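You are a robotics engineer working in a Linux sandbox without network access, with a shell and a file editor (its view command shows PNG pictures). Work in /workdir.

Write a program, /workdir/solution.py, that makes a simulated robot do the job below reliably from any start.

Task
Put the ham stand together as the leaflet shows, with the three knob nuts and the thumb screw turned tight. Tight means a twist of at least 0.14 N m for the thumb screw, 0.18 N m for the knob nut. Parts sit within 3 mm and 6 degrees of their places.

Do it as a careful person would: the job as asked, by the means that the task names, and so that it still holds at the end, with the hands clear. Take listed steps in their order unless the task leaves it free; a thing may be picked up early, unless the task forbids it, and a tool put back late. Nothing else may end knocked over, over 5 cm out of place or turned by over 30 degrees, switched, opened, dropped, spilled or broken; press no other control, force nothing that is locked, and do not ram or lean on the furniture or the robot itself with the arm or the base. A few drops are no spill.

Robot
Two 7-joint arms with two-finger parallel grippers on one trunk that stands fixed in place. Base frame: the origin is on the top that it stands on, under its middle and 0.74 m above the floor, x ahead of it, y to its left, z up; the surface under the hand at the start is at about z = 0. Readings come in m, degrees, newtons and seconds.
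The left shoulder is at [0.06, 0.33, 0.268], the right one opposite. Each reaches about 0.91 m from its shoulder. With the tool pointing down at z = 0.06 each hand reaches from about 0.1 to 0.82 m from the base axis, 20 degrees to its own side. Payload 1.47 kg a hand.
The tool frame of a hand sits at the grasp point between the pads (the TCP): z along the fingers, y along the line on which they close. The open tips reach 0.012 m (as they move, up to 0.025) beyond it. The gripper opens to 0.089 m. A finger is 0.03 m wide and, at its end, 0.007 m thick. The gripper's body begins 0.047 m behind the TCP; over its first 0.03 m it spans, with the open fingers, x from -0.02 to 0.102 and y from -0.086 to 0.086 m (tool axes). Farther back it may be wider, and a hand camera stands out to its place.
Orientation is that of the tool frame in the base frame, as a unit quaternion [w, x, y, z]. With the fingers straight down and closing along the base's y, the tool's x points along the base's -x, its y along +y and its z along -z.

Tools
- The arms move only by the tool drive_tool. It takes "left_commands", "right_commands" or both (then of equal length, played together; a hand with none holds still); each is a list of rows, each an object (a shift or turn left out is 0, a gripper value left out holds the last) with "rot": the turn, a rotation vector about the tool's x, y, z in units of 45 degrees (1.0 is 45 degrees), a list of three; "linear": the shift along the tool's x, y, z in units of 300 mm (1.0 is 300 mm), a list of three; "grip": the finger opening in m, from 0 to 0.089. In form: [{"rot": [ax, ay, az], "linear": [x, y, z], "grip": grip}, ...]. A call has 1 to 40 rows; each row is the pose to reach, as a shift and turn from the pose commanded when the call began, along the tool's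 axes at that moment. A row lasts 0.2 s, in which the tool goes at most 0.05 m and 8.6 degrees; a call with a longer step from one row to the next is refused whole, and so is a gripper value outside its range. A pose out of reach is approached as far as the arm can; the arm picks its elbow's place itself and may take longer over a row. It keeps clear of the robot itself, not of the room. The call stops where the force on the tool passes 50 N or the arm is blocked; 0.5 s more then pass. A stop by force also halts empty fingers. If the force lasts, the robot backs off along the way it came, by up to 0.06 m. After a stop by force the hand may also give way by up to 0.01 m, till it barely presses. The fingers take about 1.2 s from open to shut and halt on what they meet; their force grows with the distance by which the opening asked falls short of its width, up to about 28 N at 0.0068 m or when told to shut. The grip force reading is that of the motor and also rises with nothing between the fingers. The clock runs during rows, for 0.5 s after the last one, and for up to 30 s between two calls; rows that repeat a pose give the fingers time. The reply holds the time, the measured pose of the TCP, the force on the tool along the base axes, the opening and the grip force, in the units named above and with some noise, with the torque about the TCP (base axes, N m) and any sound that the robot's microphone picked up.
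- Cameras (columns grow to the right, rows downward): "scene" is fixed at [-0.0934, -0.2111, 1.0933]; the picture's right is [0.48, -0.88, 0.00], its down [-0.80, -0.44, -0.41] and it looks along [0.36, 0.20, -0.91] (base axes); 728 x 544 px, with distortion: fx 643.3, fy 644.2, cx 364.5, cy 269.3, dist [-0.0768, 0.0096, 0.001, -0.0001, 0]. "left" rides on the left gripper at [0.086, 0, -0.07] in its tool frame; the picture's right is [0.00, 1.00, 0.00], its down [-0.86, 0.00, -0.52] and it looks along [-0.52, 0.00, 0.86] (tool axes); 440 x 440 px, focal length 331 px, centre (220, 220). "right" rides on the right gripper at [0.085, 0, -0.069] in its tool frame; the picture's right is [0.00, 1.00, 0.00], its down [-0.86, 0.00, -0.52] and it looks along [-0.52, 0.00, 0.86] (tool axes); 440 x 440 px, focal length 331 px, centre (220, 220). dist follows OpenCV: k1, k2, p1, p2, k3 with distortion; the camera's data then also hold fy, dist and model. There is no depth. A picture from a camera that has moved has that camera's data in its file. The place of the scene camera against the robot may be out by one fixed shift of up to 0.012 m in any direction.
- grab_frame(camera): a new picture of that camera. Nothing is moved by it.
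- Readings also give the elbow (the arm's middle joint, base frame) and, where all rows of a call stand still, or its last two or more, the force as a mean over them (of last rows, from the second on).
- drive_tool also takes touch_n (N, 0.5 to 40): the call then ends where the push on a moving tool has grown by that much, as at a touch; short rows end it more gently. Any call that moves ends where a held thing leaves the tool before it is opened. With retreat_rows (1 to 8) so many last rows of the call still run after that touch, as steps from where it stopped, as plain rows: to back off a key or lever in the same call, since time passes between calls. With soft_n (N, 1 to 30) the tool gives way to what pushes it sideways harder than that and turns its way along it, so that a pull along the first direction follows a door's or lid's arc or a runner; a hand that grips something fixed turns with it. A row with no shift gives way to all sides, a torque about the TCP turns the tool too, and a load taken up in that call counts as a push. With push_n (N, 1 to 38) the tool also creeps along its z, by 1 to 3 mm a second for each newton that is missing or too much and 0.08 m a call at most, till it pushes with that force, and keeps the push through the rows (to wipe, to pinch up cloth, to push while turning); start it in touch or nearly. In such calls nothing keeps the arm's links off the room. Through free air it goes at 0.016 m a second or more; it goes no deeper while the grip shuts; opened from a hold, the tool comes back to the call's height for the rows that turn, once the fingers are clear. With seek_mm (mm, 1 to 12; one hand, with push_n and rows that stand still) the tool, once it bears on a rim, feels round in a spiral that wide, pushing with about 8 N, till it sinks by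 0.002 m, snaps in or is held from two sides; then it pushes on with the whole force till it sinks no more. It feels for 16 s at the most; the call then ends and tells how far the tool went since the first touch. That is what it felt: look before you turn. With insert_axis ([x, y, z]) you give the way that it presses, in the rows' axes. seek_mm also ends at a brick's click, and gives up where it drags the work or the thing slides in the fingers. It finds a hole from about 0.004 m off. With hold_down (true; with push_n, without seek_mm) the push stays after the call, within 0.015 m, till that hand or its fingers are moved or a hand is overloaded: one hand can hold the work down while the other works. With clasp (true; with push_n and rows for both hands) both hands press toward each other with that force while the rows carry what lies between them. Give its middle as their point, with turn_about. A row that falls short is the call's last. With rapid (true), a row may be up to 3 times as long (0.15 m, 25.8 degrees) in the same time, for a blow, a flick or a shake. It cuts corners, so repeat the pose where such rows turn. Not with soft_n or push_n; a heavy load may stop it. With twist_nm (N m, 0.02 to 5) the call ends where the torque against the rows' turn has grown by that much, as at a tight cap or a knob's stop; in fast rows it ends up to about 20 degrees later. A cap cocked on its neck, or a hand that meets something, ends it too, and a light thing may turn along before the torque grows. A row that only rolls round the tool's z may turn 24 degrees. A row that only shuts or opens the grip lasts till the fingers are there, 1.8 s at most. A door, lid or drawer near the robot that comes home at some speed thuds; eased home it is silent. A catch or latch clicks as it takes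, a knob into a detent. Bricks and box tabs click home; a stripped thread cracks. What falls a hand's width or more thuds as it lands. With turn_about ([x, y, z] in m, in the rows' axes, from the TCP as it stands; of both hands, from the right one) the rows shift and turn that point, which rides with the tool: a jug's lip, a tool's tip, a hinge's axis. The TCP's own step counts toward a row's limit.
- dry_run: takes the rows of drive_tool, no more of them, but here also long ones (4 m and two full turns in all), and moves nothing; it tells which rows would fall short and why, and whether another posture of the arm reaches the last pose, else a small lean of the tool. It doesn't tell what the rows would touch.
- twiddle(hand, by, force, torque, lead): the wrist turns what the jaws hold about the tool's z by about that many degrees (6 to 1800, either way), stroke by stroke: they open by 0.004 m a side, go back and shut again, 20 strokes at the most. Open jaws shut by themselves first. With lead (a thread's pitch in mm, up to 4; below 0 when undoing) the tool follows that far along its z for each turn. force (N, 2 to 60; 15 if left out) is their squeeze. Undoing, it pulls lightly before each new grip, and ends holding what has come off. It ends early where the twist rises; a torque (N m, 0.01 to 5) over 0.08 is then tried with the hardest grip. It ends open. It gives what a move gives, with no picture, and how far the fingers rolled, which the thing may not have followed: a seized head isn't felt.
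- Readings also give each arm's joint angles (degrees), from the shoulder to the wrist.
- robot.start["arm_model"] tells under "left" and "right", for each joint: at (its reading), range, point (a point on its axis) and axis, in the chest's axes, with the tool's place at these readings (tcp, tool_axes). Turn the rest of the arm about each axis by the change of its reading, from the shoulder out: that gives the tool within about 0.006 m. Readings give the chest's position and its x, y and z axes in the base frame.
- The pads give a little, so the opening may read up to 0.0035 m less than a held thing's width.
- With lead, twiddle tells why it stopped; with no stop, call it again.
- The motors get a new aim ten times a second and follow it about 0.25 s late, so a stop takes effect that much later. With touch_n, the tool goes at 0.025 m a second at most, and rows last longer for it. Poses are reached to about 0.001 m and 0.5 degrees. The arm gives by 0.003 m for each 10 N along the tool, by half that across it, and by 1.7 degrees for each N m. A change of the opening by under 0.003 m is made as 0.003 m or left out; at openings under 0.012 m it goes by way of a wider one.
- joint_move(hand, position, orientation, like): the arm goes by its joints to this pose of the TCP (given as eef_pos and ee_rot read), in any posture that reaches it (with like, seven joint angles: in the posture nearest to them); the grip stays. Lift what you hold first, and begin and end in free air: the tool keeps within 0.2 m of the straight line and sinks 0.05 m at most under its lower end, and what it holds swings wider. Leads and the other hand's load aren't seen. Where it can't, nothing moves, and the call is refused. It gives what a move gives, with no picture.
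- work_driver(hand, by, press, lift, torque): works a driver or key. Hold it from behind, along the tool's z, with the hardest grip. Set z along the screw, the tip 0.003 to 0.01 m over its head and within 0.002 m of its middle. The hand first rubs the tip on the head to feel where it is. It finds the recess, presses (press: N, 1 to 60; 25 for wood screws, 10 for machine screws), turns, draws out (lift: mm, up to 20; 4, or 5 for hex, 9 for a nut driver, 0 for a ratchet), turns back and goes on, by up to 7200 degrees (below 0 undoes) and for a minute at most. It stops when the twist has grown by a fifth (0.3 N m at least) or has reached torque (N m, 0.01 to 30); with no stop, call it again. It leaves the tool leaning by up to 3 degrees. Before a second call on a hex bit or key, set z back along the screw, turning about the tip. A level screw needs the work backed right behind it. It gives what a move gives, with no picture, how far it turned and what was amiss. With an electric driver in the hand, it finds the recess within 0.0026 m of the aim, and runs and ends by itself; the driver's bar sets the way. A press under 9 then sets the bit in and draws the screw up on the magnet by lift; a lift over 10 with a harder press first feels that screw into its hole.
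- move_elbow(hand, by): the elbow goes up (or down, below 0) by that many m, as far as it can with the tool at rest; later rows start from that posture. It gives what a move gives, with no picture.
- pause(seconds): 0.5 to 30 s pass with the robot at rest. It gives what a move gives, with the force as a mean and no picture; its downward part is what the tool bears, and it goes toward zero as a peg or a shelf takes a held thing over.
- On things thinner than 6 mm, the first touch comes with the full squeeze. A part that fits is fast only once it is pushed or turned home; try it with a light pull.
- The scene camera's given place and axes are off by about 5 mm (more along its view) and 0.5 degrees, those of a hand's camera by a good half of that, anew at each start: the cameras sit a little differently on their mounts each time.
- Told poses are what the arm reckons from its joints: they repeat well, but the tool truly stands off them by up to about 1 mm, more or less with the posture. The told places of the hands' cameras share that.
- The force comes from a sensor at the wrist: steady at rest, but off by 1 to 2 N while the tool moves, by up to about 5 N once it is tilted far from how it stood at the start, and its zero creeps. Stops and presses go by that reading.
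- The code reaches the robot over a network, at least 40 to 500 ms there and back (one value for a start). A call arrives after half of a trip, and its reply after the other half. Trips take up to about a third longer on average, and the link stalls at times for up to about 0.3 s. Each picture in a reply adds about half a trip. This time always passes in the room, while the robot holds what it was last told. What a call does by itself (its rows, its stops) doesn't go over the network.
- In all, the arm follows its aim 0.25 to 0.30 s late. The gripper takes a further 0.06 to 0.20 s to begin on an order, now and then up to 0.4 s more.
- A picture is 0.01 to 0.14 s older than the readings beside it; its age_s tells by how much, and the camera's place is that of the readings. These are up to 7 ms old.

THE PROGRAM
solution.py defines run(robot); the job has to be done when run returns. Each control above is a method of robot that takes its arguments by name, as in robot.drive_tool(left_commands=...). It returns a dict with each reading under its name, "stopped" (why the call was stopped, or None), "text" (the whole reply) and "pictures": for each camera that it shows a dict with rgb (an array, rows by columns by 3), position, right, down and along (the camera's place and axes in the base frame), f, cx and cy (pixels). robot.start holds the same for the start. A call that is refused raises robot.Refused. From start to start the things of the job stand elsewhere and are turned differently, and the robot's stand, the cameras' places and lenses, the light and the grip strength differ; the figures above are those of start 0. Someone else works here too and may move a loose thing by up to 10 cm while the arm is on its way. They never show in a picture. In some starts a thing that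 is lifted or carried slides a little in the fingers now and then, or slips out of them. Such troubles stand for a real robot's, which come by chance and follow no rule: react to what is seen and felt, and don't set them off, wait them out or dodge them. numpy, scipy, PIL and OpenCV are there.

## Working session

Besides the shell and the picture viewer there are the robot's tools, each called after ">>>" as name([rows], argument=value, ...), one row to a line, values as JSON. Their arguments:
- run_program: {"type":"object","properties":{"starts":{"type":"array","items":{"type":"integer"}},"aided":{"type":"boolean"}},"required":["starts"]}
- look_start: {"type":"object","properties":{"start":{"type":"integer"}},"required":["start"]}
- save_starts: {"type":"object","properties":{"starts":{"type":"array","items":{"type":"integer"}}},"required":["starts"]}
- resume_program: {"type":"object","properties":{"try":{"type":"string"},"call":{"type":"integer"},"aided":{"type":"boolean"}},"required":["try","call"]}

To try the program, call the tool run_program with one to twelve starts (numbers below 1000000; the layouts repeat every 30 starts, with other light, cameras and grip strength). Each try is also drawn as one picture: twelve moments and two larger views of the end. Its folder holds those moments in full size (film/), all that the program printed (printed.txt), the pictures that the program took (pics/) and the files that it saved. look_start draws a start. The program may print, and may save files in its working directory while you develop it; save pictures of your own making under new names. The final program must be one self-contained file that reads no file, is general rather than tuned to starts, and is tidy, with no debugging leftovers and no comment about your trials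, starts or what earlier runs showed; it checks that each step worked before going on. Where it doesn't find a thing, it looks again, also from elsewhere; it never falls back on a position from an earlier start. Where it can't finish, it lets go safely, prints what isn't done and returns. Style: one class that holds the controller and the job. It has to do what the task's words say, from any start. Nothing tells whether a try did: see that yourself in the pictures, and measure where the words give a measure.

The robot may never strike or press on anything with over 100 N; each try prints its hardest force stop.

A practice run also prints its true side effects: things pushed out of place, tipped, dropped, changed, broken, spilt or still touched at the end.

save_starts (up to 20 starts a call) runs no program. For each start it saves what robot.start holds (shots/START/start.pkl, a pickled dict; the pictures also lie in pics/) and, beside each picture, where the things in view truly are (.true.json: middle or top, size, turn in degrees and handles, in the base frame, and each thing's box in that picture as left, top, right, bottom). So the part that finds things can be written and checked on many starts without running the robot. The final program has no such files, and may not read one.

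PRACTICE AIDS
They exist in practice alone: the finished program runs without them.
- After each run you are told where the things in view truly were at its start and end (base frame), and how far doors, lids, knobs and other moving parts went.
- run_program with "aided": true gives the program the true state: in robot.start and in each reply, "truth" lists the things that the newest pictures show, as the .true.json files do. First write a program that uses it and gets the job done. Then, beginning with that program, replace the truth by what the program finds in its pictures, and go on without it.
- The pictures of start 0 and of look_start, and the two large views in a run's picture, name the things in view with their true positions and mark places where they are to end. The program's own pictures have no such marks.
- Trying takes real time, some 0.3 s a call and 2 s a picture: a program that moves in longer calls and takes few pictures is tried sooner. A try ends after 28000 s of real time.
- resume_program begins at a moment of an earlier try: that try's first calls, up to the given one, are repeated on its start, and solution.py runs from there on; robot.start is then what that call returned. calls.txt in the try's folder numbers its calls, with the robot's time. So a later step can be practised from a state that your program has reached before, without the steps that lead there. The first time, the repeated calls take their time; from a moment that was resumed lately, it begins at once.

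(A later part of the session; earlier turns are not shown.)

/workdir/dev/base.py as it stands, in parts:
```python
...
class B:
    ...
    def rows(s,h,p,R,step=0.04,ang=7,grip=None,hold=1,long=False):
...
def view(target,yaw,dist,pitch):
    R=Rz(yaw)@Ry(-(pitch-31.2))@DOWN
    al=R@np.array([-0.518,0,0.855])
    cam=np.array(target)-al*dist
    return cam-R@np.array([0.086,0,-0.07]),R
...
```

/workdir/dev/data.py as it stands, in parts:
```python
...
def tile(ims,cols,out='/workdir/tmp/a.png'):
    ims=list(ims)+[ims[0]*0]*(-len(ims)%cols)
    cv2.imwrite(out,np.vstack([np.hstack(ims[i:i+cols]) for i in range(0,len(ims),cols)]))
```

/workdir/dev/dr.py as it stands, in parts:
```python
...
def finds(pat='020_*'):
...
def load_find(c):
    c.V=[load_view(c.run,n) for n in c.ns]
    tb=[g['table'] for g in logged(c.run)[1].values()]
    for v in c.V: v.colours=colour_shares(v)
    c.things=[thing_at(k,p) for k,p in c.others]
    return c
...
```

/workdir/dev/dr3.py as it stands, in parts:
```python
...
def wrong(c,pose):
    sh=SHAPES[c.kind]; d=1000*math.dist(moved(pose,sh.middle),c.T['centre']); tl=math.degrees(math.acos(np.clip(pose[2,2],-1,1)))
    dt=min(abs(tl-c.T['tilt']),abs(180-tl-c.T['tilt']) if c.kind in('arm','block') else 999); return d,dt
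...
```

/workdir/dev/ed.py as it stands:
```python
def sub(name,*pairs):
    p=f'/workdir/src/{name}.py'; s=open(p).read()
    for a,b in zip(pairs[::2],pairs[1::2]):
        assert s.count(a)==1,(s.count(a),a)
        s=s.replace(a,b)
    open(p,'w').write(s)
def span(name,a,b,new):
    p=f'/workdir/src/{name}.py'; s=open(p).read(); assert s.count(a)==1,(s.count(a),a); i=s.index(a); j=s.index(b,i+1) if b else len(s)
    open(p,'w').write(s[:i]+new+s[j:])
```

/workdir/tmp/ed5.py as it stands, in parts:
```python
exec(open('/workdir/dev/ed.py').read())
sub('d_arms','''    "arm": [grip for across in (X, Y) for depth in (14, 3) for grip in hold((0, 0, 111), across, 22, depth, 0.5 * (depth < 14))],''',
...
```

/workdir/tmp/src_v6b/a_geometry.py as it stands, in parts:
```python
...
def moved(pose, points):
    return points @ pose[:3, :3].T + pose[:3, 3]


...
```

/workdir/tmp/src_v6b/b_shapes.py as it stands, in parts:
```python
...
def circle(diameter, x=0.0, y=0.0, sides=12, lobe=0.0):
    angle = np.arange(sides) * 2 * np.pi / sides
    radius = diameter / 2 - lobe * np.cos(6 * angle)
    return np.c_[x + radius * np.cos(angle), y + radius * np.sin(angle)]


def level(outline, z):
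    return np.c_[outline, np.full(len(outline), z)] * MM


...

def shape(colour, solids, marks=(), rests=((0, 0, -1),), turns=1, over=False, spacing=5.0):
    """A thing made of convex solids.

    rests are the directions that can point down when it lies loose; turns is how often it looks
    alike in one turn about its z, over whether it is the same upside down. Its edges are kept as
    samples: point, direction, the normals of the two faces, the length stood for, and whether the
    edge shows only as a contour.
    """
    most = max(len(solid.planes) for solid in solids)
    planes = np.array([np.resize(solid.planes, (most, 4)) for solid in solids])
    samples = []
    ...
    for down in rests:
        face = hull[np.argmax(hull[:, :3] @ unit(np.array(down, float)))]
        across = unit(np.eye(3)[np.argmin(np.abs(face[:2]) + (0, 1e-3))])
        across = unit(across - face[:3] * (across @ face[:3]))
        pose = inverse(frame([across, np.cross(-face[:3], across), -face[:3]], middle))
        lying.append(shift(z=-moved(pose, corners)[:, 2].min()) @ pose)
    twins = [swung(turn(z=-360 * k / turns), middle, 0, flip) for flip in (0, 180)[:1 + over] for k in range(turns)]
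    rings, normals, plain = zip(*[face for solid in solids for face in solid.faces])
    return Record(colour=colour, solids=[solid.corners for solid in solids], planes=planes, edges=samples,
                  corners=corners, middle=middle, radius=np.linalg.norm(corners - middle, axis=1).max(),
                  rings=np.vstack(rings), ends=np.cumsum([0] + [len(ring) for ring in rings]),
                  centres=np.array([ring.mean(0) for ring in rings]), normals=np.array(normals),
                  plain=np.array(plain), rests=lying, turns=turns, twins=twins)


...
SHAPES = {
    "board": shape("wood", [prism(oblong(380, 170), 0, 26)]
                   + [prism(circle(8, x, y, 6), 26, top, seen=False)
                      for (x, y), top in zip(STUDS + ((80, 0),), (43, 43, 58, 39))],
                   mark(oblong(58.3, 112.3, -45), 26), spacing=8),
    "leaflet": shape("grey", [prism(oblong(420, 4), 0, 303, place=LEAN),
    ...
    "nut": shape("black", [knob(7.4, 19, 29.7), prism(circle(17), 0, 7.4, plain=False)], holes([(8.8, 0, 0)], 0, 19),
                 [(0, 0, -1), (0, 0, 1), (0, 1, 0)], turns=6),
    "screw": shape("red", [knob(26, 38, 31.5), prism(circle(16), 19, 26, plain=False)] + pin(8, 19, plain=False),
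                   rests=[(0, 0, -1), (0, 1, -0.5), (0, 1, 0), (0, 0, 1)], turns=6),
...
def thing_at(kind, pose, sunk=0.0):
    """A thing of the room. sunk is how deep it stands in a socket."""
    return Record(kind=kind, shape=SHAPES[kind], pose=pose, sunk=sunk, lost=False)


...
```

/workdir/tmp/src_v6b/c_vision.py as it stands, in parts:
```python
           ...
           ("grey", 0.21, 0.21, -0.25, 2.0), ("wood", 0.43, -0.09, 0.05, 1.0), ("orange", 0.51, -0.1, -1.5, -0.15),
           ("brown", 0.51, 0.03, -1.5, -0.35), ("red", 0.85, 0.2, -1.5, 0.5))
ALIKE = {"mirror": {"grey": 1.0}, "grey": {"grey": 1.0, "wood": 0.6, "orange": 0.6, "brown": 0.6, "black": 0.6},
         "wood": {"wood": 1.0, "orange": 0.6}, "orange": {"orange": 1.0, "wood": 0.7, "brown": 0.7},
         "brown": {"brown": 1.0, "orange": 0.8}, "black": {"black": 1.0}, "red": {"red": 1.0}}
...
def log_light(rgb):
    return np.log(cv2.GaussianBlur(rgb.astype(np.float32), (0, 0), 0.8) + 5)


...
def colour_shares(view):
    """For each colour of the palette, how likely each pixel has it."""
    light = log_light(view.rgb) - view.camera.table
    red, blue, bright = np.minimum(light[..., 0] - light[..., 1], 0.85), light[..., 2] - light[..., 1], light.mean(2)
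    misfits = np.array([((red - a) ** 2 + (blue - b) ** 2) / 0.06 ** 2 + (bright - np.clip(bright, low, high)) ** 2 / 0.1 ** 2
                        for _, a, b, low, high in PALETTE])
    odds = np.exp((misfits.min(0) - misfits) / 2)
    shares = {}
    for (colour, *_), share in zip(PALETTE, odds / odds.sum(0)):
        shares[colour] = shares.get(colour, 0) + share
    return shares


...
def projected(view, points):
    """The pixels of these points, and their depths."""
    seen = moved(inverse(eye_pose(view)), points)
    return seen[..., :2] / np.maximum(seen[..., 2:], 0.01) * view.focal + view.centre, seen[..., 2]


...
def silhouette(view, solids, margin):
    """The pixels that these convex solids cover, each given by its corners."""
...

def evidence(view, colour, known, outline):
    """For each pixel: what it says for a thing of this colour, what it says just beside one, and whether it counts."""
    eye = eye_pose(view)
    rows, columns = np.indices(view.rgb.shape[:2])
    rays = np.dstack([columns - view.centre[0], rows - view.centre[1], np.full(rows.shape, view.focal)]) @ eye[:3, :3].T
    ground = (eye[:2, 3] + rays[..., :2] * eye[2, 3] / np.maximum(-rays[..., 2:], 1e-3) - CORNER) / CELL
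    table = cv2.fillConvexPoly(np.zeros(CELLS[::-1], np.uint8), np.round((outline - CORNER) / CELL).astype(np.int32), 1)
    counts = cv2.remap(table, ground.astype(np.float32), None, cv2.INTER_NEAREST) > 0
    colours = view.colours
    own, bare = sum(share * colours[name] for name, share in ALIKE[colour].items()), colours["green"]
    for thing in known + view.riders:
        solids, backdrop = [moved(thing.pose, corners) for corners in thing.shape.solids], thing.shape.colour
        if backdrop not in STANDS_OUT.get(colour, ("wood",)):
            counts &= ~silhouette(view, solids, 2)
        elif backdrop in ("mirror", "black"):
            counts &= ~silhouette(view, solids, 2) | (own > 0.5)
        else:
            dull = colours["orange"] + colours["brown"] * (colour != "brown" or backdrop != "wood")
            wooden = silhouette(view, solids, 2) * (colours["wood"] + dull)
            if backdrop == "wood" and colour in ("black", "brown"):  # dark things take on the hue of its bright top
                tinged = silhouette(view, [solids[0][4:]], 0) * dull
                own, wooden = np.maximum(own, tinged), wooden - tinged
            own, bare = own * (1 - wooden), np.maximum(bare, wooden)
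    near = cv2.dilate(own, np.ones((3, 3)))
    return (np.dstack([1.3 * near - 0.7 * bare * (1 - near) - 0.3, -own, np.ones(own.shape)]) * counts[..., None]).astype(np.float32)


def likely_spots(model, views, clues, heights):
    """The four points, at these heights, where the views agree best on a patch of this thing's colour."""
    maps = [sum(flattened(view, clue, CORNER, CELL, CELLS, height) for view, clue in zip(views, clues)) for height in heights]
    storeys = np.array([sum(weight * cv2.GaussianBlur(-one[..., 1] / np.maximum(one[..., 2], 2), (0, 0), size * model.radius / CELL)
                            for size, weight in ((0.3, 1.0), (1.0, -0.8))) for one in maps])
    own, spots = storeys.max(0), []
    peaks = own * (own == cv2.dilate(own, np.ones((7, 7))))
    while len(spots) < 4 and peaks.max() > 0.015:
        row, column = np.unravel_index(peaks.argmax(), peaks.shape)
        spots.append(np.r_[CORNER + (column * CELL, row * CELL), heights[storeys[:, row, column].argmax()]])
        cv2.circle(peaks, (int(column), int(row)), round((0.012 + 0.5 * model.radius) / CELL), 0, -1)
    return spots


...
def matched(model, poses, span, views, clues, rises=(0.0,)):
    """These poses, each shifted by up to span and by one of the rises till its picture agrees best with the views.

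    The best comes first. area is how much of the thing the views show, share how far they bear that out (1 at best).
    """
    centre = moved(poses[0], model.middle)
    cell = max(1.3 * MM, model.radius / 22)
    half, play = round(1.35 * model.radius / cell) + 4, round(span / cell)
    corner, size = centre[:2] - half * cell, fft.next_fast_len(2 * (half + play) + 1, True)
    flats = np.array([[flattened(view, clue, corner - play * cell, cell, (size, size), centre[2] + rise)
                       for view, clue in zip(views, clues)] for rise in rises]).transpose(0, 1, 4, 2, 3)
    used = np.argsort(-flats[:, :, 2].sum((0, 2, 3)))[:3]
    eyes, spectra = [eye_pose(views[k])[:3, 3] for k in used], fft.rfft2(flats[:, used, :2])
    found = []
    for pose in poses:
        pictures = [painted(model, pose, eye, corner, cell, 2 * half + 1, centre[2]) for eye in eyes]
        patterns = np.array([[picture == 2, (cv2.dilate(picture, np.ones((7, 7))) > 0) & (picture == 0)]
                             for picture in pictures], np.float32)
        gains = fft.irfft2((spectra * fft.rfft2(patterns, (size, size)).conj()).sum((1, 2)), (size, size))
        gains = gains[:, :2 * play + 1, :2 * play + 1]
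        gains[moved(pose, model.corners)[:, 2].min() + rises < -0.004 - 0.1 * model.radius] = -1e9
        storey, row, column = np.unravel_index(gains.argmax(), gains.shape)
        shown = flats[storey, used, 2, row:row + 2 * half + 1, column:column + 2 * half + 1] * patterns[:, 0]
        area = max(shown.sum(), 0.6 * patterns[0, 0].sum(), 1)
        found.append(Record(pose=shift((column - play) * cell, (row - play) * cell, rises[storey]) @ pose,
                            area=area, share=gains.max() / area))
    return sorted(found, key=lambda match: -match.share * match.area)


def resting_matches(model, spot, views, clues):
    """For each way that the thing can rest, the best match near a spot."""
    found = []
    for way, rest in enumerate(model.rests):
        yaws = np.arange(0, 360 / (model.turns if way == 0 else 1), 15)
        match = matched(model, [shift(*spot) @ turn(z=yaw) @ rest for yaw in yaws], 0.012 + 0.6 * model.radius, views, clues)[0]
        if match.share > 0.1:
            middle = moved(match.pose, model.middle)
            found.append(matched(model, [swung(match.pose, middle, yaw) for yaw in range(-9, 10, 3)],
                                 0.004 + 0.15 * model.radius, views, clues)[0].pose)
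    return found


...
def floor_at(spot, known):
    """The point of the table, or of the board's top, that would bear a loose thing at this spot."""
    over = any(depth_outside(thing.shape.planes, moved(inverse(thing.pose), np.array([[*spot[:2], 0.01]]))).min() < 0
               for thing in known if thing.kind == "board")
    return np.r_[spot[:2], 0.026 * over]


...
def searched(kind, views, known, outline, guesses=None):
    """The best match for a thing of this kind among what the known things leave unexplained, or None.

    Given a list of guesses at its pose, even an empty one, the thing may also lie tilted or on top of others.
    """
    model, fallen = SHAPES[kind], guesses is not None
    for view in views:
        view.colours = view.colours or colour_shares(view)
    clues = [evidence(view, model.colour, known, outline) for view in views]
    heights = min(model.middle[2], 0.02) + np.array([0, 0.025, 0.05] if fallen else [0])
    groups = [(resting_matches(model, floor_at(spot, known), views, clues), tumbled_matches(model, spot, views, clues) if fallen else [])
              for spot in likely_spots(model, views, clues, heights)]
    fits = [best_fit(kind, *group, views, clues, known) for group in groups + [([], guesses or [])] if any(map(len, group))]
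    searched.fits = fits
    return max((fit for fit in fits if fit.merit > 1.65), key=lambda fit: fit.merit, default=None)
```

View /workdir/tmp/a.png

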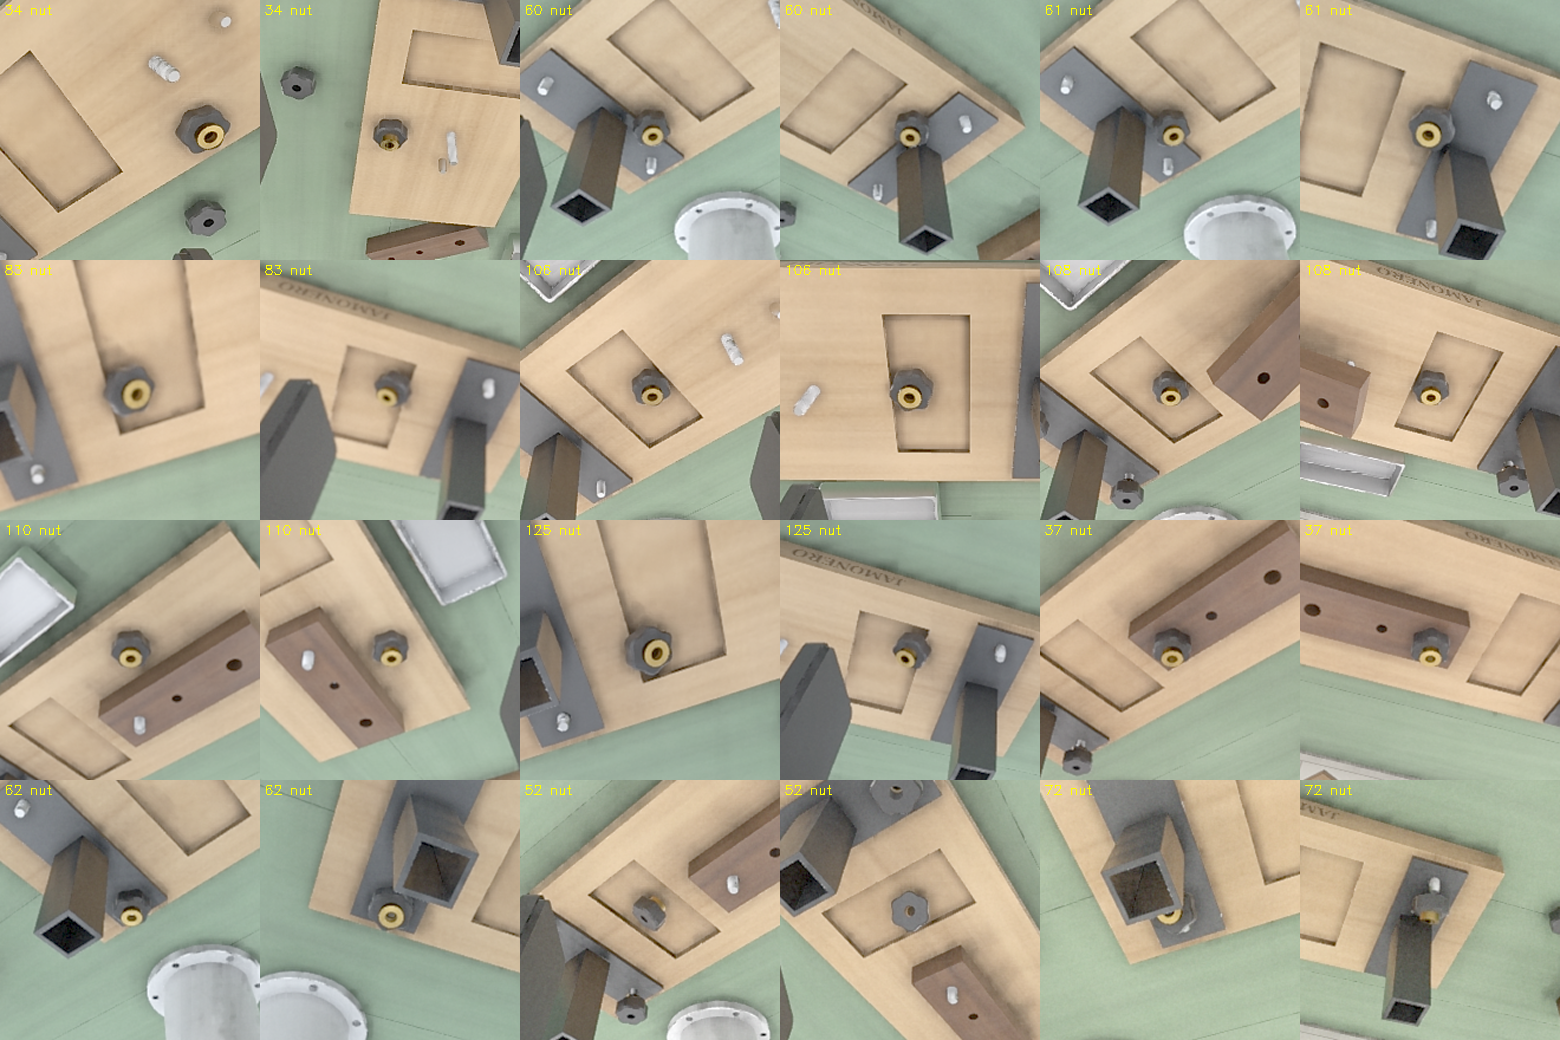

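```bash
cd /workdir; export OMP_NUM_THREADS=1 OPENBLAS_NUM_THREADS=1; cat dev/dr3.py | head -30; cat dev/fv.py | head -50; cat > /tmp/t.py <<'E'
exec(open("/workdir/dev/dr3.py").read().split("\nif __name__")[0])
C=finds('022_*')
for j in (34,60,83,106,110,125,37,62,1,15,74,97):
    c=load_find(C[j]); out=[]
    for v in c.V:
        L=log_light(v.rgb)-v.camera.table
        p=np.array(c.T['centre'])+(0,0,.0095)
        ring=p+level(circle(13),0)
        px=np.round(projected(v,ring)[0]).astype(int).clip(0,439)
        l=L[px[:,1],px[:,0]]; out.append(np.median(np.c_[l[:,0]-l[:,1],l[:,2]-l[:,1],l.mean(1)],0).round(2).tolist())
    print(j,out)
E
python3 /tmp/t.py
```

```text
# candidates of the general search for each logged find
exec(open("/workdir/dev/dr.py").read().split("\nif __name__")[0])
def wrong(c,pose):
    sh=SHAPES[c.kind]; d=1000*math.dist(moved(pose,sh.middle),c.T['centre']); tl=math.degrees(math.acos(np.clip(pose[2,2],-1,1)))
    dt=min(abs(tl-c.T['tilt']),abs(180-tl-c.T['tilt']) if c.kind in('arm','block') else 999); return d,dt
if __name__=='__main__':
  C=finds()
  for j in eval(sys.argv[1]):
    c=C[j]
    if c.kind=='board' or not c.T: continue
    load_find(c); model=SHAPES[c.kind]; t0=time.time()
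    clues=[evidence(v,model.colour,c.things,c.outline) for v in c.V]
    spots=likely_spots(model,c.V,clues,min(model.middle[2],.02)+np.array([0,.025,.05]))
    ds=[1000*math.dist(s,c.T['centre']) for s in spots]; k=int(np.argmin(ds))
    M=tumbled_matches(model,spots[k],c.V,clues); t1=time.time(); R=[]
    for m in M:
        g=thing_at(c.kind,m.pose); f=fitted(g,c.V,c.things,spread(3,3,3,4,4,4),shift(*moved(m.pose,model.middle))); m2=matched(model,[f.pose],.002,c.V,clues)[0]
        R.append((f.support,f.length,m2.share,m2.area,*wrong(c,f.pose)))
    R=np.array(R); sc=R[:,2]*R[:,3]/R[:,3].max()+2*(R[:,0]-.5)*R[:,1]/R[:,1].max(); o=np.argsort(-sc); good=(R[:,4]<3.5)&(R[:,5]<5)
    f=lambda i:'#%d %.2f s%.2f L%.0f sh%.2f A%.0f d%.1f t%.0f'%(i,sc[i],*R[i])
    print(j,c.kind,c.T['tilt'],len(c.V),'spot',k,'%.0f'%ds[k],'%.0f+%.0fs'%(t1-t0,time.time()-t1),'OK ' if good[o[0]] else 'BAD',f(o[0]),'|',next((f(i) for i in o if good[i]!=good[o[0]]),''),flush=True)
# view logged fits: fv.py out-cols crop k  try:fit[:which] ...
exec(open('/workdir/dev/data.py').read()); src('a_geometry','b_shapes','c_vision','d_arms','e_job')
@functools.lru_cache(None)
def logged(t):
    d=glob.glob(f'/workdir/runs/*{t}')[-1] if not t[0]=='0' else f'/workdir/runs/{t}'
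    return (d,)+pickle.load(open(d+'/fits.pkl','rb'))
@functools.lru_cache(None)
def picfile(d):
    N=[int(l.split()[0]) for l in open(d+'/dbg.txt') if l.split()[1:2]==['pic']]; P=sorted([p for p in glob.glob(d+'/pics/*.png') if '/000_' not in p],key=lambda p:int(os.path.basename(p).split('_')[0]))
    return dict(zip(N,P[-len(N):]))
def load_view(t,n):
    d,V,F=logged(t); g=V[n]; rgb=cv2.imread(picfile(d)[n])[:,:,::-1].copy()
    return Record(n=n,rgb=rgb,light=cv2.GaussianBlur((rgb.astype(np.float32)/255)**2.2,(0,0),.6),colours=None,camera=Record(error=g['error'],table=g['table']),told=g['told'],tool=g['tool'],focal=g['focal'],centre=g['centre'],width=g['width'],
        riders=[Record(shape=finger_shape(round(g['width'],4)),pose=g['tool'])]+[thing_at(k,p) for k,p in g['held']])
def load_fit(t,i):
    f=Record(**logged(t)[2][i]); f.V=[load_view(t,n) for n in f.views]; f.things=[thing_at(k,p) for k,p in f.others]; f.thing=thing_at(f.kind,f.prior)
    if f.pivot is not None: f.V[0].riders[1]=f.thing
    return f
def show(f,pose,crop,k,extra=(),at=None):
    v=f.V[-1]; t=thing_at(f.kind,f.prior if pose is None else pose); keep=v.riders
    if f.pivot is not None: v.riders=v.riders[:1]
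    im=overlay(v,[] if pose is None else [t,*extra],k,(moved(t.pose,t.shape.middle) if at is None else at,crop)); v.riders=keep; return im
if __name__=='__main__':
    cols,crop,k=map(int,sys.argv[1:4]); ims=[]
    for a in sys.argv[4:]:
        t,i,w=a.split(':'); f=load_fit(t,int(i))
        for c in w:
            im=show(f,{'p':f.prior,'n':f.near,'f':f.far,'r':None}[c],crop,k).copy(); cv2.putText(im,f'{t[4:]}:{i}{c}',(4,14),0,.45,(0,255,255)); ims.append(im)
    tile(ims,cols)
34 [[0.41999998688697815, -0.3499999940395355, 0.11999999731779099], [0.4399999976158142, -0.3700000047683716, -0.3400000035762787], [0.4300000071525574, -0.3400000035762787, 0.029999999329447746]]
60 [[0.41999998688697815, -0.27000001072883606, -0.029999999329447746], [0.4300000071525574, -0.2800000011920929, -0.33000001311302185], [0.41999998688697815, -0.3400000035762787, 0.029999999329447746]]
83 [[0.4399999976158142, -0.4399999976158142, -0.09000000357627869], [0.4399999976158142, -0.33000001311302185, -0.10999999940395355], [0.46000000834465027, -0.3700000047683716, -0.4399999976158142]]
106 [[0.4399999976158142, -0.3100000023841858, -0.07000000029802322], [0.4300000071525574, -0.38999998569488525, 0.07999999821186066], [0.4399999976158142, -0.3700000047683716, -0.14000000059604645]]
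110 [[0.4300000071525574, -0.36000001430511475, -0.029999999329447746], [0.4399999976158142, -0.36000001430511475, 0.05000000074505806], [0.4099999964237213, -0.3499999940395355, 0.28999999165534973]]
125 [[0.4399999976158142, -0.41999998688697815, -0.07000000029802322], [0.4699999988079071, -0.4000000059604645, -0.5299999713897705], [0.5, -0.7400000095367432, -1.1699999570846558]]
37 [[0.4399999976158142, -0.3499999940395355, -0.09000000357627869], [0.4300000071525574, -0.33000001311302185, 0.09000000357627869], [0.4399999976158142, -0.36000001430511475, -0.11999999731779099]]
62 [[0.4099999964237213, -0.3100000023841858, 0.20999999344348907], [0.4300000071525574, -0.4000000059604645, 0.07000000029802322], [0.4099999964237213, -0.3100000023841858, 0.4699999988079071]]
1 [[0.4000000059604645, -0.28999999165534973, 0.28999999165534973], [0.4399999976158142, -0.44999998807907104, -0.11999999731779099], [0.1899999976158142, 0.2199999988079071, -1.090000033378601]]
15 [[0.4000000059604645, -0.3100000023841858, -0.03999999910593033], [0.3199999928474426, -0.23000000417232513, 0.4000000059604645], [0.4000000059604645, -0.3199999928474426, 0.019999999552965164]]
74 [[0.23000000417232513, -0.1599999964237213, 0.36000001430511475], [0.3100000023841858, -0.25, 0.3499999940395355], [0.41999998688697815, -0.44999998807907104, 0.12999999523162842]]
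97 [[0.3499999940395355, -0.25999999046325684, 0.3400000035762787], [0.4399999976158142, -0.44999998807907104, -0.05999999865889549], [0.3499999940395355, -0.2800000011920929, 0.4300000071525574]]
```

```bash
cd /workdir; export OMP_NUM_THREADS=1 OPENBLAS_NUM_THREADS=1; cat > /tmp/e.py <<'E'
exec(open('/workdir/dev/ed.py').read())
sub('c_vision','''("brown", 0.51, 0.03, -1.5, -0.35), ("red", 0.85, 0.2, -1.5, 0.5))''','''("brown", 0.51, 0.03, -1.5, -0.35), ("red", 0.85, 0.2, -1.5, 0.5), ("brass", 0.43, -0.4, -1.3, 0.6))''',
'''    return (np.dstack([1.3 * near - 0.7 * bare * (1 - near) - 0.3, -own, np.ones(own.shape)]) * counts[..., None]).astype(np.float32)''',
'''    inside = 1.3 * near - 0.7 * bare * (1 - near) - 0.3 - 2 * colours["brass"]
    return (np.dstack([inside, -own, np.ones(own.shape)]) * counts[..., None]).astype(np.float32)''',
'''    for way, rest in enumerate(model.rests):
        yaws = np.arange(0, 360 / (model.turns if way == 0 else 1), 15)''','''    for rest in model.rests:
        yaws = np.arange(0, 360 / (model.turns if abs(rest[2, 2]) > 0.99 else 1), 15)''')
E
python3 /tmp/e.py; cat > dev/dr6.py <<'E'
exec(open("/workdir/dev/dr3.py").read().split("\nif __name__")[0])
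C=finds(sys.argv[2] if len(sys.argv)>2 else '022_*')
for j in eval(sys.argv[1]):
    if j>=len(C): break
    c=C[j]
    if c.kind=='board' or not c.T: continue
    load_find(c); t0=time.time()
    r=searched(c.kind,c.V,c.things,c.outline,[c.prior]); F=searched.fits; out=[]
    W=[wrong(c,f.pose) for f in F]
    good=[f for f,w in zip(F,W) if w[0]<3.5 and w[1]<6]; bad=[(f,w) for f,w in zip(F,W) if not(w[0]<3.5 and w[1]<6)]
    d=lambda f:'m%.2f s%.2f sh%.2f L%.0f'%(f.merit,f.support,f.share,f.length); key=lambda f:f.merit
    b=max(bad,key=lambda p:key(p[0]),default=None)
    print(j,c.kind,c.T and c.T['tilt'],len(c.V),'%.0fs'%(time.time()-t0),'OK ' if any(r is g for g in good) else 'none' if r is None else 'BAD',d(max(good,key=key)) if good else '-','|',b and d(b[0])+' d%.0f t%.0f'%b[1],flush=True)
E
python3 dev/dr6.py "[34,60,61,83,106,108,110,125,126]" > tmp/o0.txt 2>&1 & python3 dev/dr6.py "[127,128,129,37,62,52,72,58,75,31]" > tmp/o1.txt 2>&1; wait; cat tmp/o0.txt tmp/o1.txt
```

```text
34 nut 180 3 6s OK  m2.37 s0.89 sh0.71 L716 | m1.26 s0.75 sh0.07 L130 d143 t104
60 nut 167 3 7s BAD - | m1.65 s0.54 sh0.63 L410 d18 t146
61 nut 167 3 5s BAD - | m1.78 s0.65 sh0.57 L468 d4 t13
83 nut 167 3 6s none - | m1.53 s0.54 sh0.63 L54 d349 t119
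106 nut 180 3 6s BAD - | m1.82 s0.84 sh0.29 L490 d6 t0
108 nut 180 3 6s OK  m2.03 s0.85 sh0.49 L430 | m1.56 s0.43 sh0.71 L545 d123 t93
110 nut 180 3 7s OK  m1.89 s0.84 sh0.33 L592 | m1.67 s0.43 sh0.82 L438 d132 t90
125 nut 165 3 6s none - | m1.42 s0.61 sh0.26 L511 d3 t15
126 nut 180 3 7s none - | m1.49 s0.50 sh0.53 L443 d16 t162
127 nut 180 3 7s BAD - | m1.73 s0.83 sh0.22 L450 d6 t0
128 nut 180 3 6s BAD - | m1.73 s0.79 sh0.28 L443 d6 t0
129 nut 180 3 5s none - | m1.33 s0.74 sh-0.06 L618 d6 t180
37 nut 180 3 5s none - | m1.16 s0.48 sh0.24 L287 d117 t125
62 nut 180 3 6s none - | m1.29 s0.71 sh-0.04 L594 d8 t180
52 nut 38 3 7s none - | m1.63 s0.61 sh0.47 L592 d4 t12
72 nut 153 3 5s none - | m1.04 s0.53 sh0.05 L239 d118 t76
58 hoop 96 3 13s none - | m1.45 s0.58 sh0.32 L1656 d24 t6
75 cradle 54 3 5s none - | m1.55 s0.53 sh0.52 L1009 d89 t110
31 hoop 90 3 12s OK  m2.26 s0.80 sh0.71 L1546 | m0.80 s0.41 sh-0.02 L1026 d165 t29
```

```bash
cd /workdir; export OMP_NUM_THREADS=1 OPENBLAS_NUM_THREADS=1; grep -n "def tile" -A8 dev/data.py; grep -n "def overlay" -A16 dev/data.py; cat > dev/dr7.py <<'E'
exec(open("/workdir/dev/dr3.py").read().split("\nif __name__")[0])
C=finds('022_*'); ims=[]
COL=dict(green=(0,160,0),black=(0,0,0),grey=(200,200,200),wood=(140,190,240),orange=(0,120,255),brown=(30,50,120),red=(0,0,255),brass=(0,255,255))
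for j in map(int,sys.argv[1:]):
    c=load_find(C[j])
    for v in c.V[:3]:
        x,y=np.round(projected(v,np.array(c.T['centre']))[0]).astype(int); R=int(45*max(1,SHAPES[c.kind].radius/.03))
        cl=evidence(v,SHAPES[c.kind].colour,c.things,c.outline)
        a=v.rgb[...,::-1]; b=sum(v.colours[k][...,None]*np.array(COL[k]) for k in COL).astype(np.uint8); e=np.dstack([(1-cl[...,2])*120,cl[...,0].clip(0,1)*255,(-cl[...,0]).clip(0,2)*127]).astype(np.uint8)
        for im in(a,b,e):
            im=cv2.copyMakeBorder(np.ascontiguousarray(im),400,400,400,400,0)[y+400-R:y+400+R,x+400-R:x+400+R]; im=cv2.resize(im,(170,170),interpolation=cv2.INTER_NEAREST); cv2.putText(im,str(j),(3,12),0,.4,(255,255,255)); ims.append(im)
tile(ims,9)
E
python3 dev/dr7.py 106 110 127 60 52 37 125
```

```text
40:def tile(ims,cols,out='/workdir/tmp/a.png'):
41-    ims=list(ims)+[ims[0]*0]*(-len(ims)%cols)
42-    cv2.imwrite(out,np.vstack([np.hstack(ims[i:i+cols]) for i in range(0,len(ims),cols)]))
30:def overlay(v,things,k=2,crop=None,gamma=True):
31-    im=v.rgb[:,:,::-1]; im=(np.sqrt(im/255.)*255).astype(np.uint8) if gamma else im.copy()
32-    im=cv2.resize(im,None,fx=k,fy=k,interpolation=cv2.INTER_CUBIC)
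33-    for t in things:
34-        s=edge_samples(v,t,[o for o in things+v.riders if o is not t],3)
35-        if s:
36-            for q in projected(v,s.points)[0]: cv2.circle(im,tuple(np.round(((q+.5)*k-.5)*16).astype(int)),14,(255,0,255),-1,cv2.LINE_AA,4)
37-    if crop is not None:
38-        c=np.clip(projected(v,crop[0])[0],crop[1]/2,440-crop[1]/2); a=((c-crop[1]/2)*k).astype(int); im=im[a[1]:a[1]+crop[1]*k,a[0]:a[0]+crop[1]*k]
39-    return im
40-def tile(ims,cols,out='/workdir/tmp/a.png'):
41-    ims=list(ims)+[ims[0]*0]*(-len(ims)%cols)
42-    cv2.imwrite(out,np.vstack([np.hstack(ims[i:i+cols]) for i in range(0,len(ims),cols)]))
```

View /workdir/tmp/a.png

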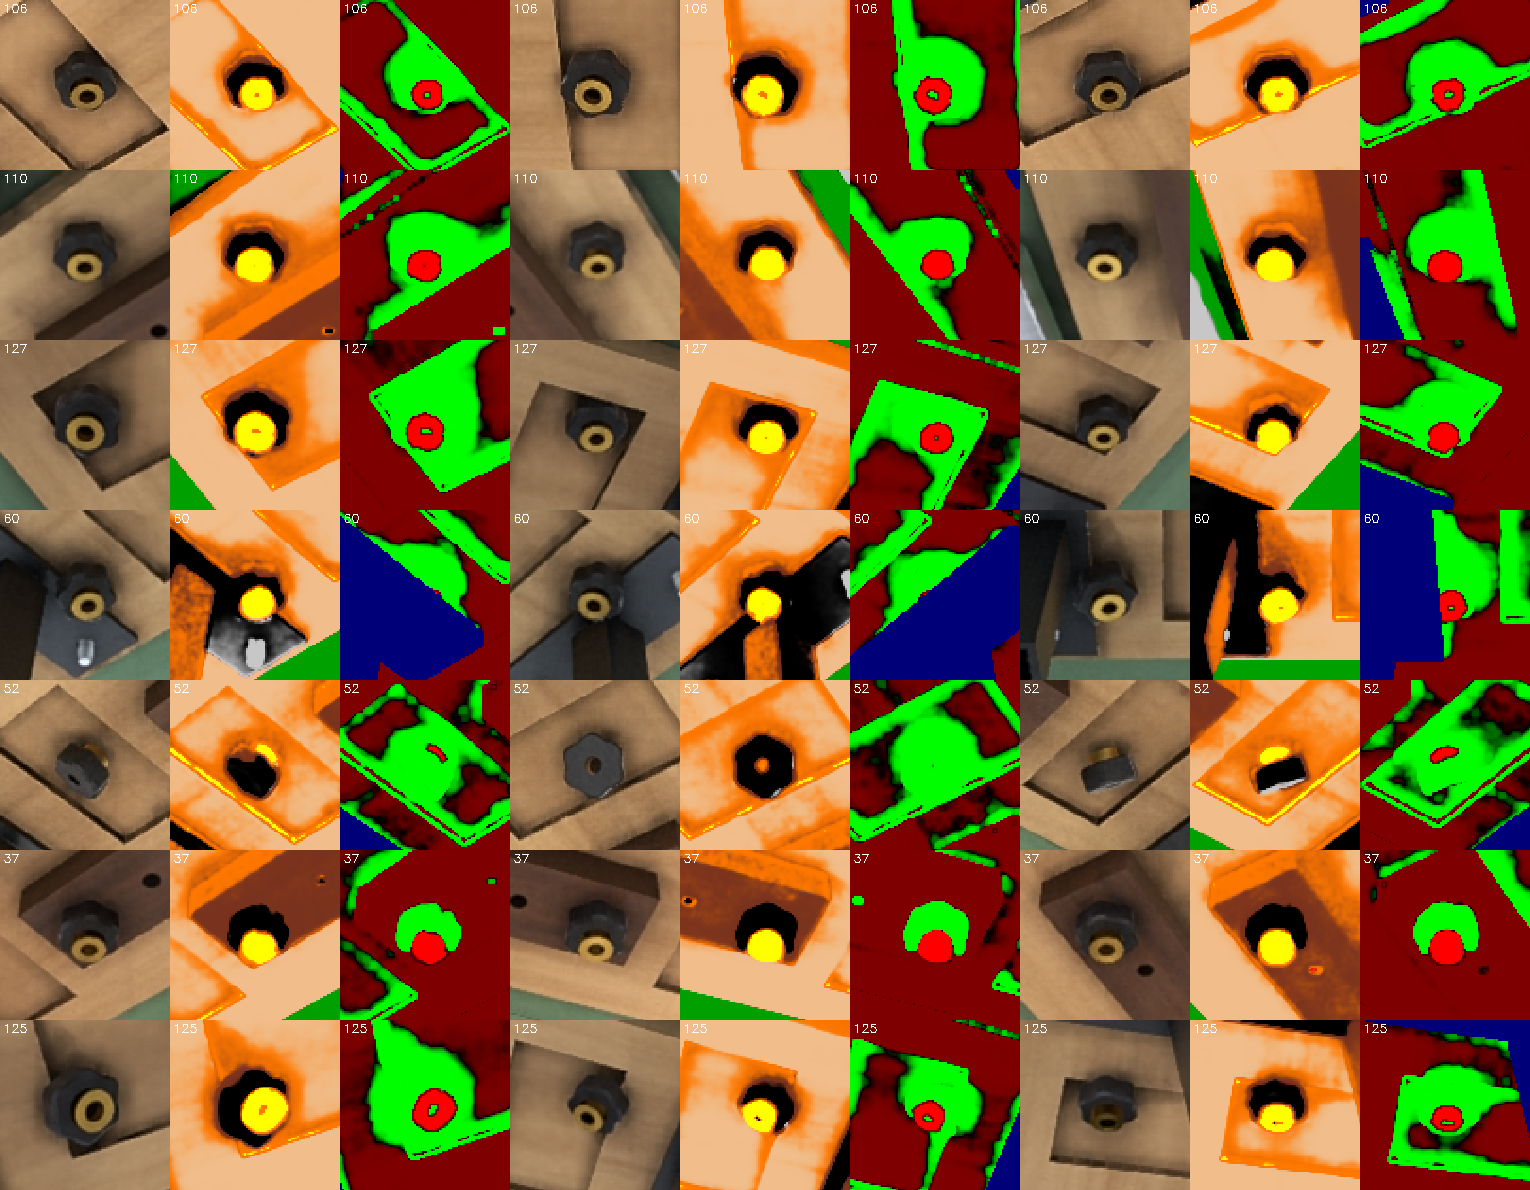

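```bash
cd /workdir; export OMP_NUM_THREADS=1 OPENBLAS_NUM_THREADS=1; cat > /tmp/t.py <<'E'
exec(open("/workdir/dev/dr3.py").read().split("\nif __name__")[0])
A={'in':[],'out':[]}; B={'in':[],'out':[]}
for pat in('020_*','022_*'):
  for c in finds(pat):
    if not(c.T and c.ok and c.kind in('nut','hoop','column','block')): continue
    w=wrong(c,c.pose)
    if (w[0]>3 or w[1]>5) or c.T['centre'][2]<.028 or floor_at(c.T['centre'],[thing_at(k,p) for k,p in c.others])[2]==0: continue
    load_find(c)
    for v in c.V:
        b=[t for t in c.things if t.kind=='board'][0]
        top=silhouette(v,[moved(b.pose,b.shape.solids[0][4:])],0)
        for t in c.things+v.riders:
            if t is not b: top&=~silhouette(v,[moved(t.pose,s) for s in t.shape.solids],3)
        S=[moved(c.pose,s) for s in SHAPES[c.kind].solids]; ins=cv2.erode(silhouette(v,S,0).astype(np.uint8),np.ones((3,3)))>0; out=silhouette(v,S,12)&~silhouette(v,S,2)
        br=(log_light(v.rgb)-v.camera.table).mean(2); dull=(v.colours['orange']+v.colours['brown']*(c.kind!='block')>.5)&top
        D=B if c.kind=='block' else A
        D['in']+=br[dull&ins].tolist(); D['out']+=br[dull&out].tolist()
for D in(A,B):
  for k in D: print(k,len(D[k]),np.percentile(D[k],[2,5,10,25,50,75,90,95,98]).round(2))
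E
python3 /tmp/t.py
```

```text
in 7928 [-1.69 -1.57 -1.4  -1.24 -1.01 -0.75 -0.52 -0.44 -0.35]
out 16512 [-0.91 -0.74 -0.58 -0.35 -0.2  -0.13 -0.09 -0.07 -0.06]
in 32202 [-1.98 -1.5  -1.31 -1.09 -0.97 -0.84 -0.69 -0.6  -0.39]
out 38886 [-0.79 -0.67 -0.56 -0.37 -0.23 -0.13 -0.09 -0.07 -0.06]
```

```bash
cd /workdir; export OMP_NUM_THREADS=1 OPENBLAS_NUM_THREADS=1; cat > /tmp/e.py <<'E'
exec(open('/workdir/dev/ed.py').read())
sub('c_vision','''    """For each colour of the palette, how likely each pixel has it."""''','''    """For each colour of the palette, how likely each pixel has it; also how likely it is darker than a shadow."""''',
'''    shares = {}
''','''    shares = {"dark": np.clip(-1 - bright / 0.4, 0, 1)}
''',
'''def evidence(view, colour, known, outline):
    """For each pixel: what it says for a thing of this colour, what it says just beside one, and whether it counts."""''',
'''def evidence(view, model, known, outline):
    """For each pixel: what it says for the thing's main colour, for its trim and just beside it, and whether it counts."""''',
'''    colours = view.colours
    own, bare = sum(share * colours[name] for name, share in ALIKE[colour].items()), colours["green"]
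''','''    colours, colour, trim = view.colours, model.colour, view.colours.get(model.trim, np.zeros(rows.shape))
    own, bare = sum(share * colours[name] for name, share in ALIKE[colour].items()), colours["green"]
''',
'''            counts &= ~silhouette(view, solids, 2)
''','''            counts &= ~silhouette(view, solids, 2) | (trim * (thing.shape is not model) > 0.5)
''',
'''tinged = silhouette(view, [solids[0][4:]], 0) * dull
''','''tinged = silhouette(view, [solids[0][4:]], 0) * dull * colours["dark"]
''',
'''    inside = 1.3 * near - 0.7 * bare * (1 - near) - 0.3 - 2 * colours["brass"]
    return (np.dstack([inside, -own, np.ones(own.shape)]) * counts[..., None]).astype(np.float32)''',
'''    clues = [1.3 * near - 0.7 * bare * (1 - near) - 0.3 - trim, 1.5 * trim, -own - trim, np.ones(own.shape)]
    return (np.dstack(clues) * counts[..., None]).astype(np.float32)''',
'''cv2.GaussianBlur(-one[..., 1] / np.maximum(one[..., 2], 2)''','''cv2.GaussianBlur(-one[..., 2] / np.maximum(one[..., 3], 2)''',
'''-flats[:, :, 2].sum''','''-flats[:, :, 3].sum''','''fft.rfft2(flats[:, used, :2])''','''fft.rfft2(flats[:, used, :3])''',
'''[[picture == 2, (cv2.dilate''','''[[picture == 2, picture == 1, (cv2.dilate''',
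'''flats[storey, used, 2, row:row + 2 * half + 1, column:column + 2 * half + 1] * patterns[:, 0]
''','''flats[storey, used, 3, row:row + 2 * half + 1, column:column + 2 * half + 1] * judged
''',
'''        shown = flats[storey, used, 3''','''        judged = patterns[:, 0] + patterns[:, 1] * bool(model.trim)
        shown = flats[storey, used, 3''',
'''0.6 * patterns[0, 0].sum()''','''0.6 * judged[0].sum()''',
'''evidence(view, model.colour, known, outline) for''','''evidence(view, model, known, outline) for''')
sub('b_shapes','''turns=1, over=False, spacing=5.0):
    """A thing made of convex solids.
''','''turns=1, over=False, spacing=5.0, trim=None):
    """A thing made of convex solids, with a main colour and maybe another for its trim.
''','''    return Record(colour=colour, solids''','''    return Record(colour=colour, trim=trim, solids''',
'''[(0, 0, -1), (0, 0, 1), (0, 1, 0)], turns=6),
    "screw"''','''[(0, 0, -1), (0, 0, 1), (0, 1, 0)], turns=6, trim="brass"),
    "screw"''')
E
python3 /tmp/e.py; sed -i 's/evidence(v,SHAPES\[c.kind\].colour/evidence(v,SHAPES[c.kind]/; s/1-cl\[...,2\]/1-cl[...,3]/' dev/dr7.py
python3 dev/dr6.py "[34,60,61,83,106,108,110,125,126]" > tmp/o0.txt 2>&1 & python3 dev/dr6.py "[127,128,129,37,62,52,72,58,75,31]" > tmp/o1.txt 2>&1; wait; cat tmp/o0.txt tmp/o1.txt
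```

```text
34 nut 180 3 7s OK  m2.60 s0.88 sh0.95 L716 | m1.71 s0.59 sh0.58 L712 d8 t2
60 nut 167 3 7s OK  m2.43 s0.76 sh1.01 L599 | m2.16 s0.64 sh0.95 L583 d4 t13
61 nut 167 3 6s OK  m2.51 s0.82 sh1.01 L487 | m1.39 s0.73 sh0.04 L500 d7 t157
83 nut 167 3 7s OK  m2.29 s0.75 sh0.89 L563 | m1.53 s0.54 sh0.63 L54 d349 t119
106 nut 180 3 8s OK  m2.45 s0.87 sh0.87 L484 | m1.19 s0.49 sh0.24 L749 d124 t104
108 nut 180 3 7s OK  m2.42 s0.85 sh0.88 L436 | m1.67 s0.76 sh0.28 L429 d7 t180
110 nut 180 3 8s OK  m2.46 s0.84 sh0.91 L589 | m1.67 s0.43 sh0.82 L438 d132 t90
125 nut 165 3 7s OK  m2.39 s0.81 sh0.87 L649 | m1.65 s0.55 sh0.61 L410 d9 t15
126 nut 180 3 7s OK  m2.40 s0.83 sh0.92 L405 | m1.57 s0.45 sh0.70 L289 d228 t86
127 nut 180 3 7s OK  m2.29 s0.83 sh0.78 L449 | m1.52 s0.46 sh0.63 L435 d208 t93
128 nut 180 3 6s BAD - | m2.21 s0.84 sh0.69 L455 d6 t0
129 nut 180 3 6s OK  m2.37 s0.79 sh0.89 L645 | m1.58 s0.74 sh0.19 L618 d6 t180
37 nut 180 3 7s OK  m2.43 s0.83 sh0.88 L637 | m1.50 s0.63 sh0.38 L216 d239 t86
62 nut 180 3 7s OK  m2.90 s0.80 sh1.41 L615 | m2.15 s0.61 sh1.01 L444 d10 t4
52 nut 38 3 7s OK  m2.31 s0.81 sh0.82 L534 | m1.58 s0.57 sh0.49 L646 d6 t38
72 nut 153 3 7s OK  m2.69 s0.80 sh1.20 L555 | m1.52 s0.54 sh0.49 L394 d11 t27
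58 hoop 96 3 15s BAD - | m1.79 s0.65 sh0.53 L1548 d23 t11
75 cradle 54 3 6s none - | m1.55 s0.53 sh0.52 L1009 d89 t110
31 hoop 90 3 14s OK  m2.26 s0.80 sh0.70 L1546 | m1.54 s0.73 sh0.32 L176 d444 t22
```

```bash
cd /workdir; export OMP_NUM_THREADS=1 OPENBLAS_NUM_THREADS=1; (python3 dev/dr6.py "range(0,150,2)" > tmp/o0.txt 2>&1; python3 dev/dr6.py "range(0,150,2)" '020_*' > tmp/o2.txt 2>&1) & (python3 dev/dr6.py "range(1,150,2)" > tmp/o1.txt 2>&1; python3 dev/dr6.py "range(1,150,2)" '020_*' > tmp/o3.txt 2>&1); wait; for f in "tmp/o0.txt tmp/o1.txt" "tmp/o2.txt tmp/o3.txt"; do cat $f | wc -l; cat $f | grep -v " OK " | sort -n; done
```

```text
Still running in the background as job /tmp/bash_jobs.1000/16abce842ff1 (pid 8940).
```

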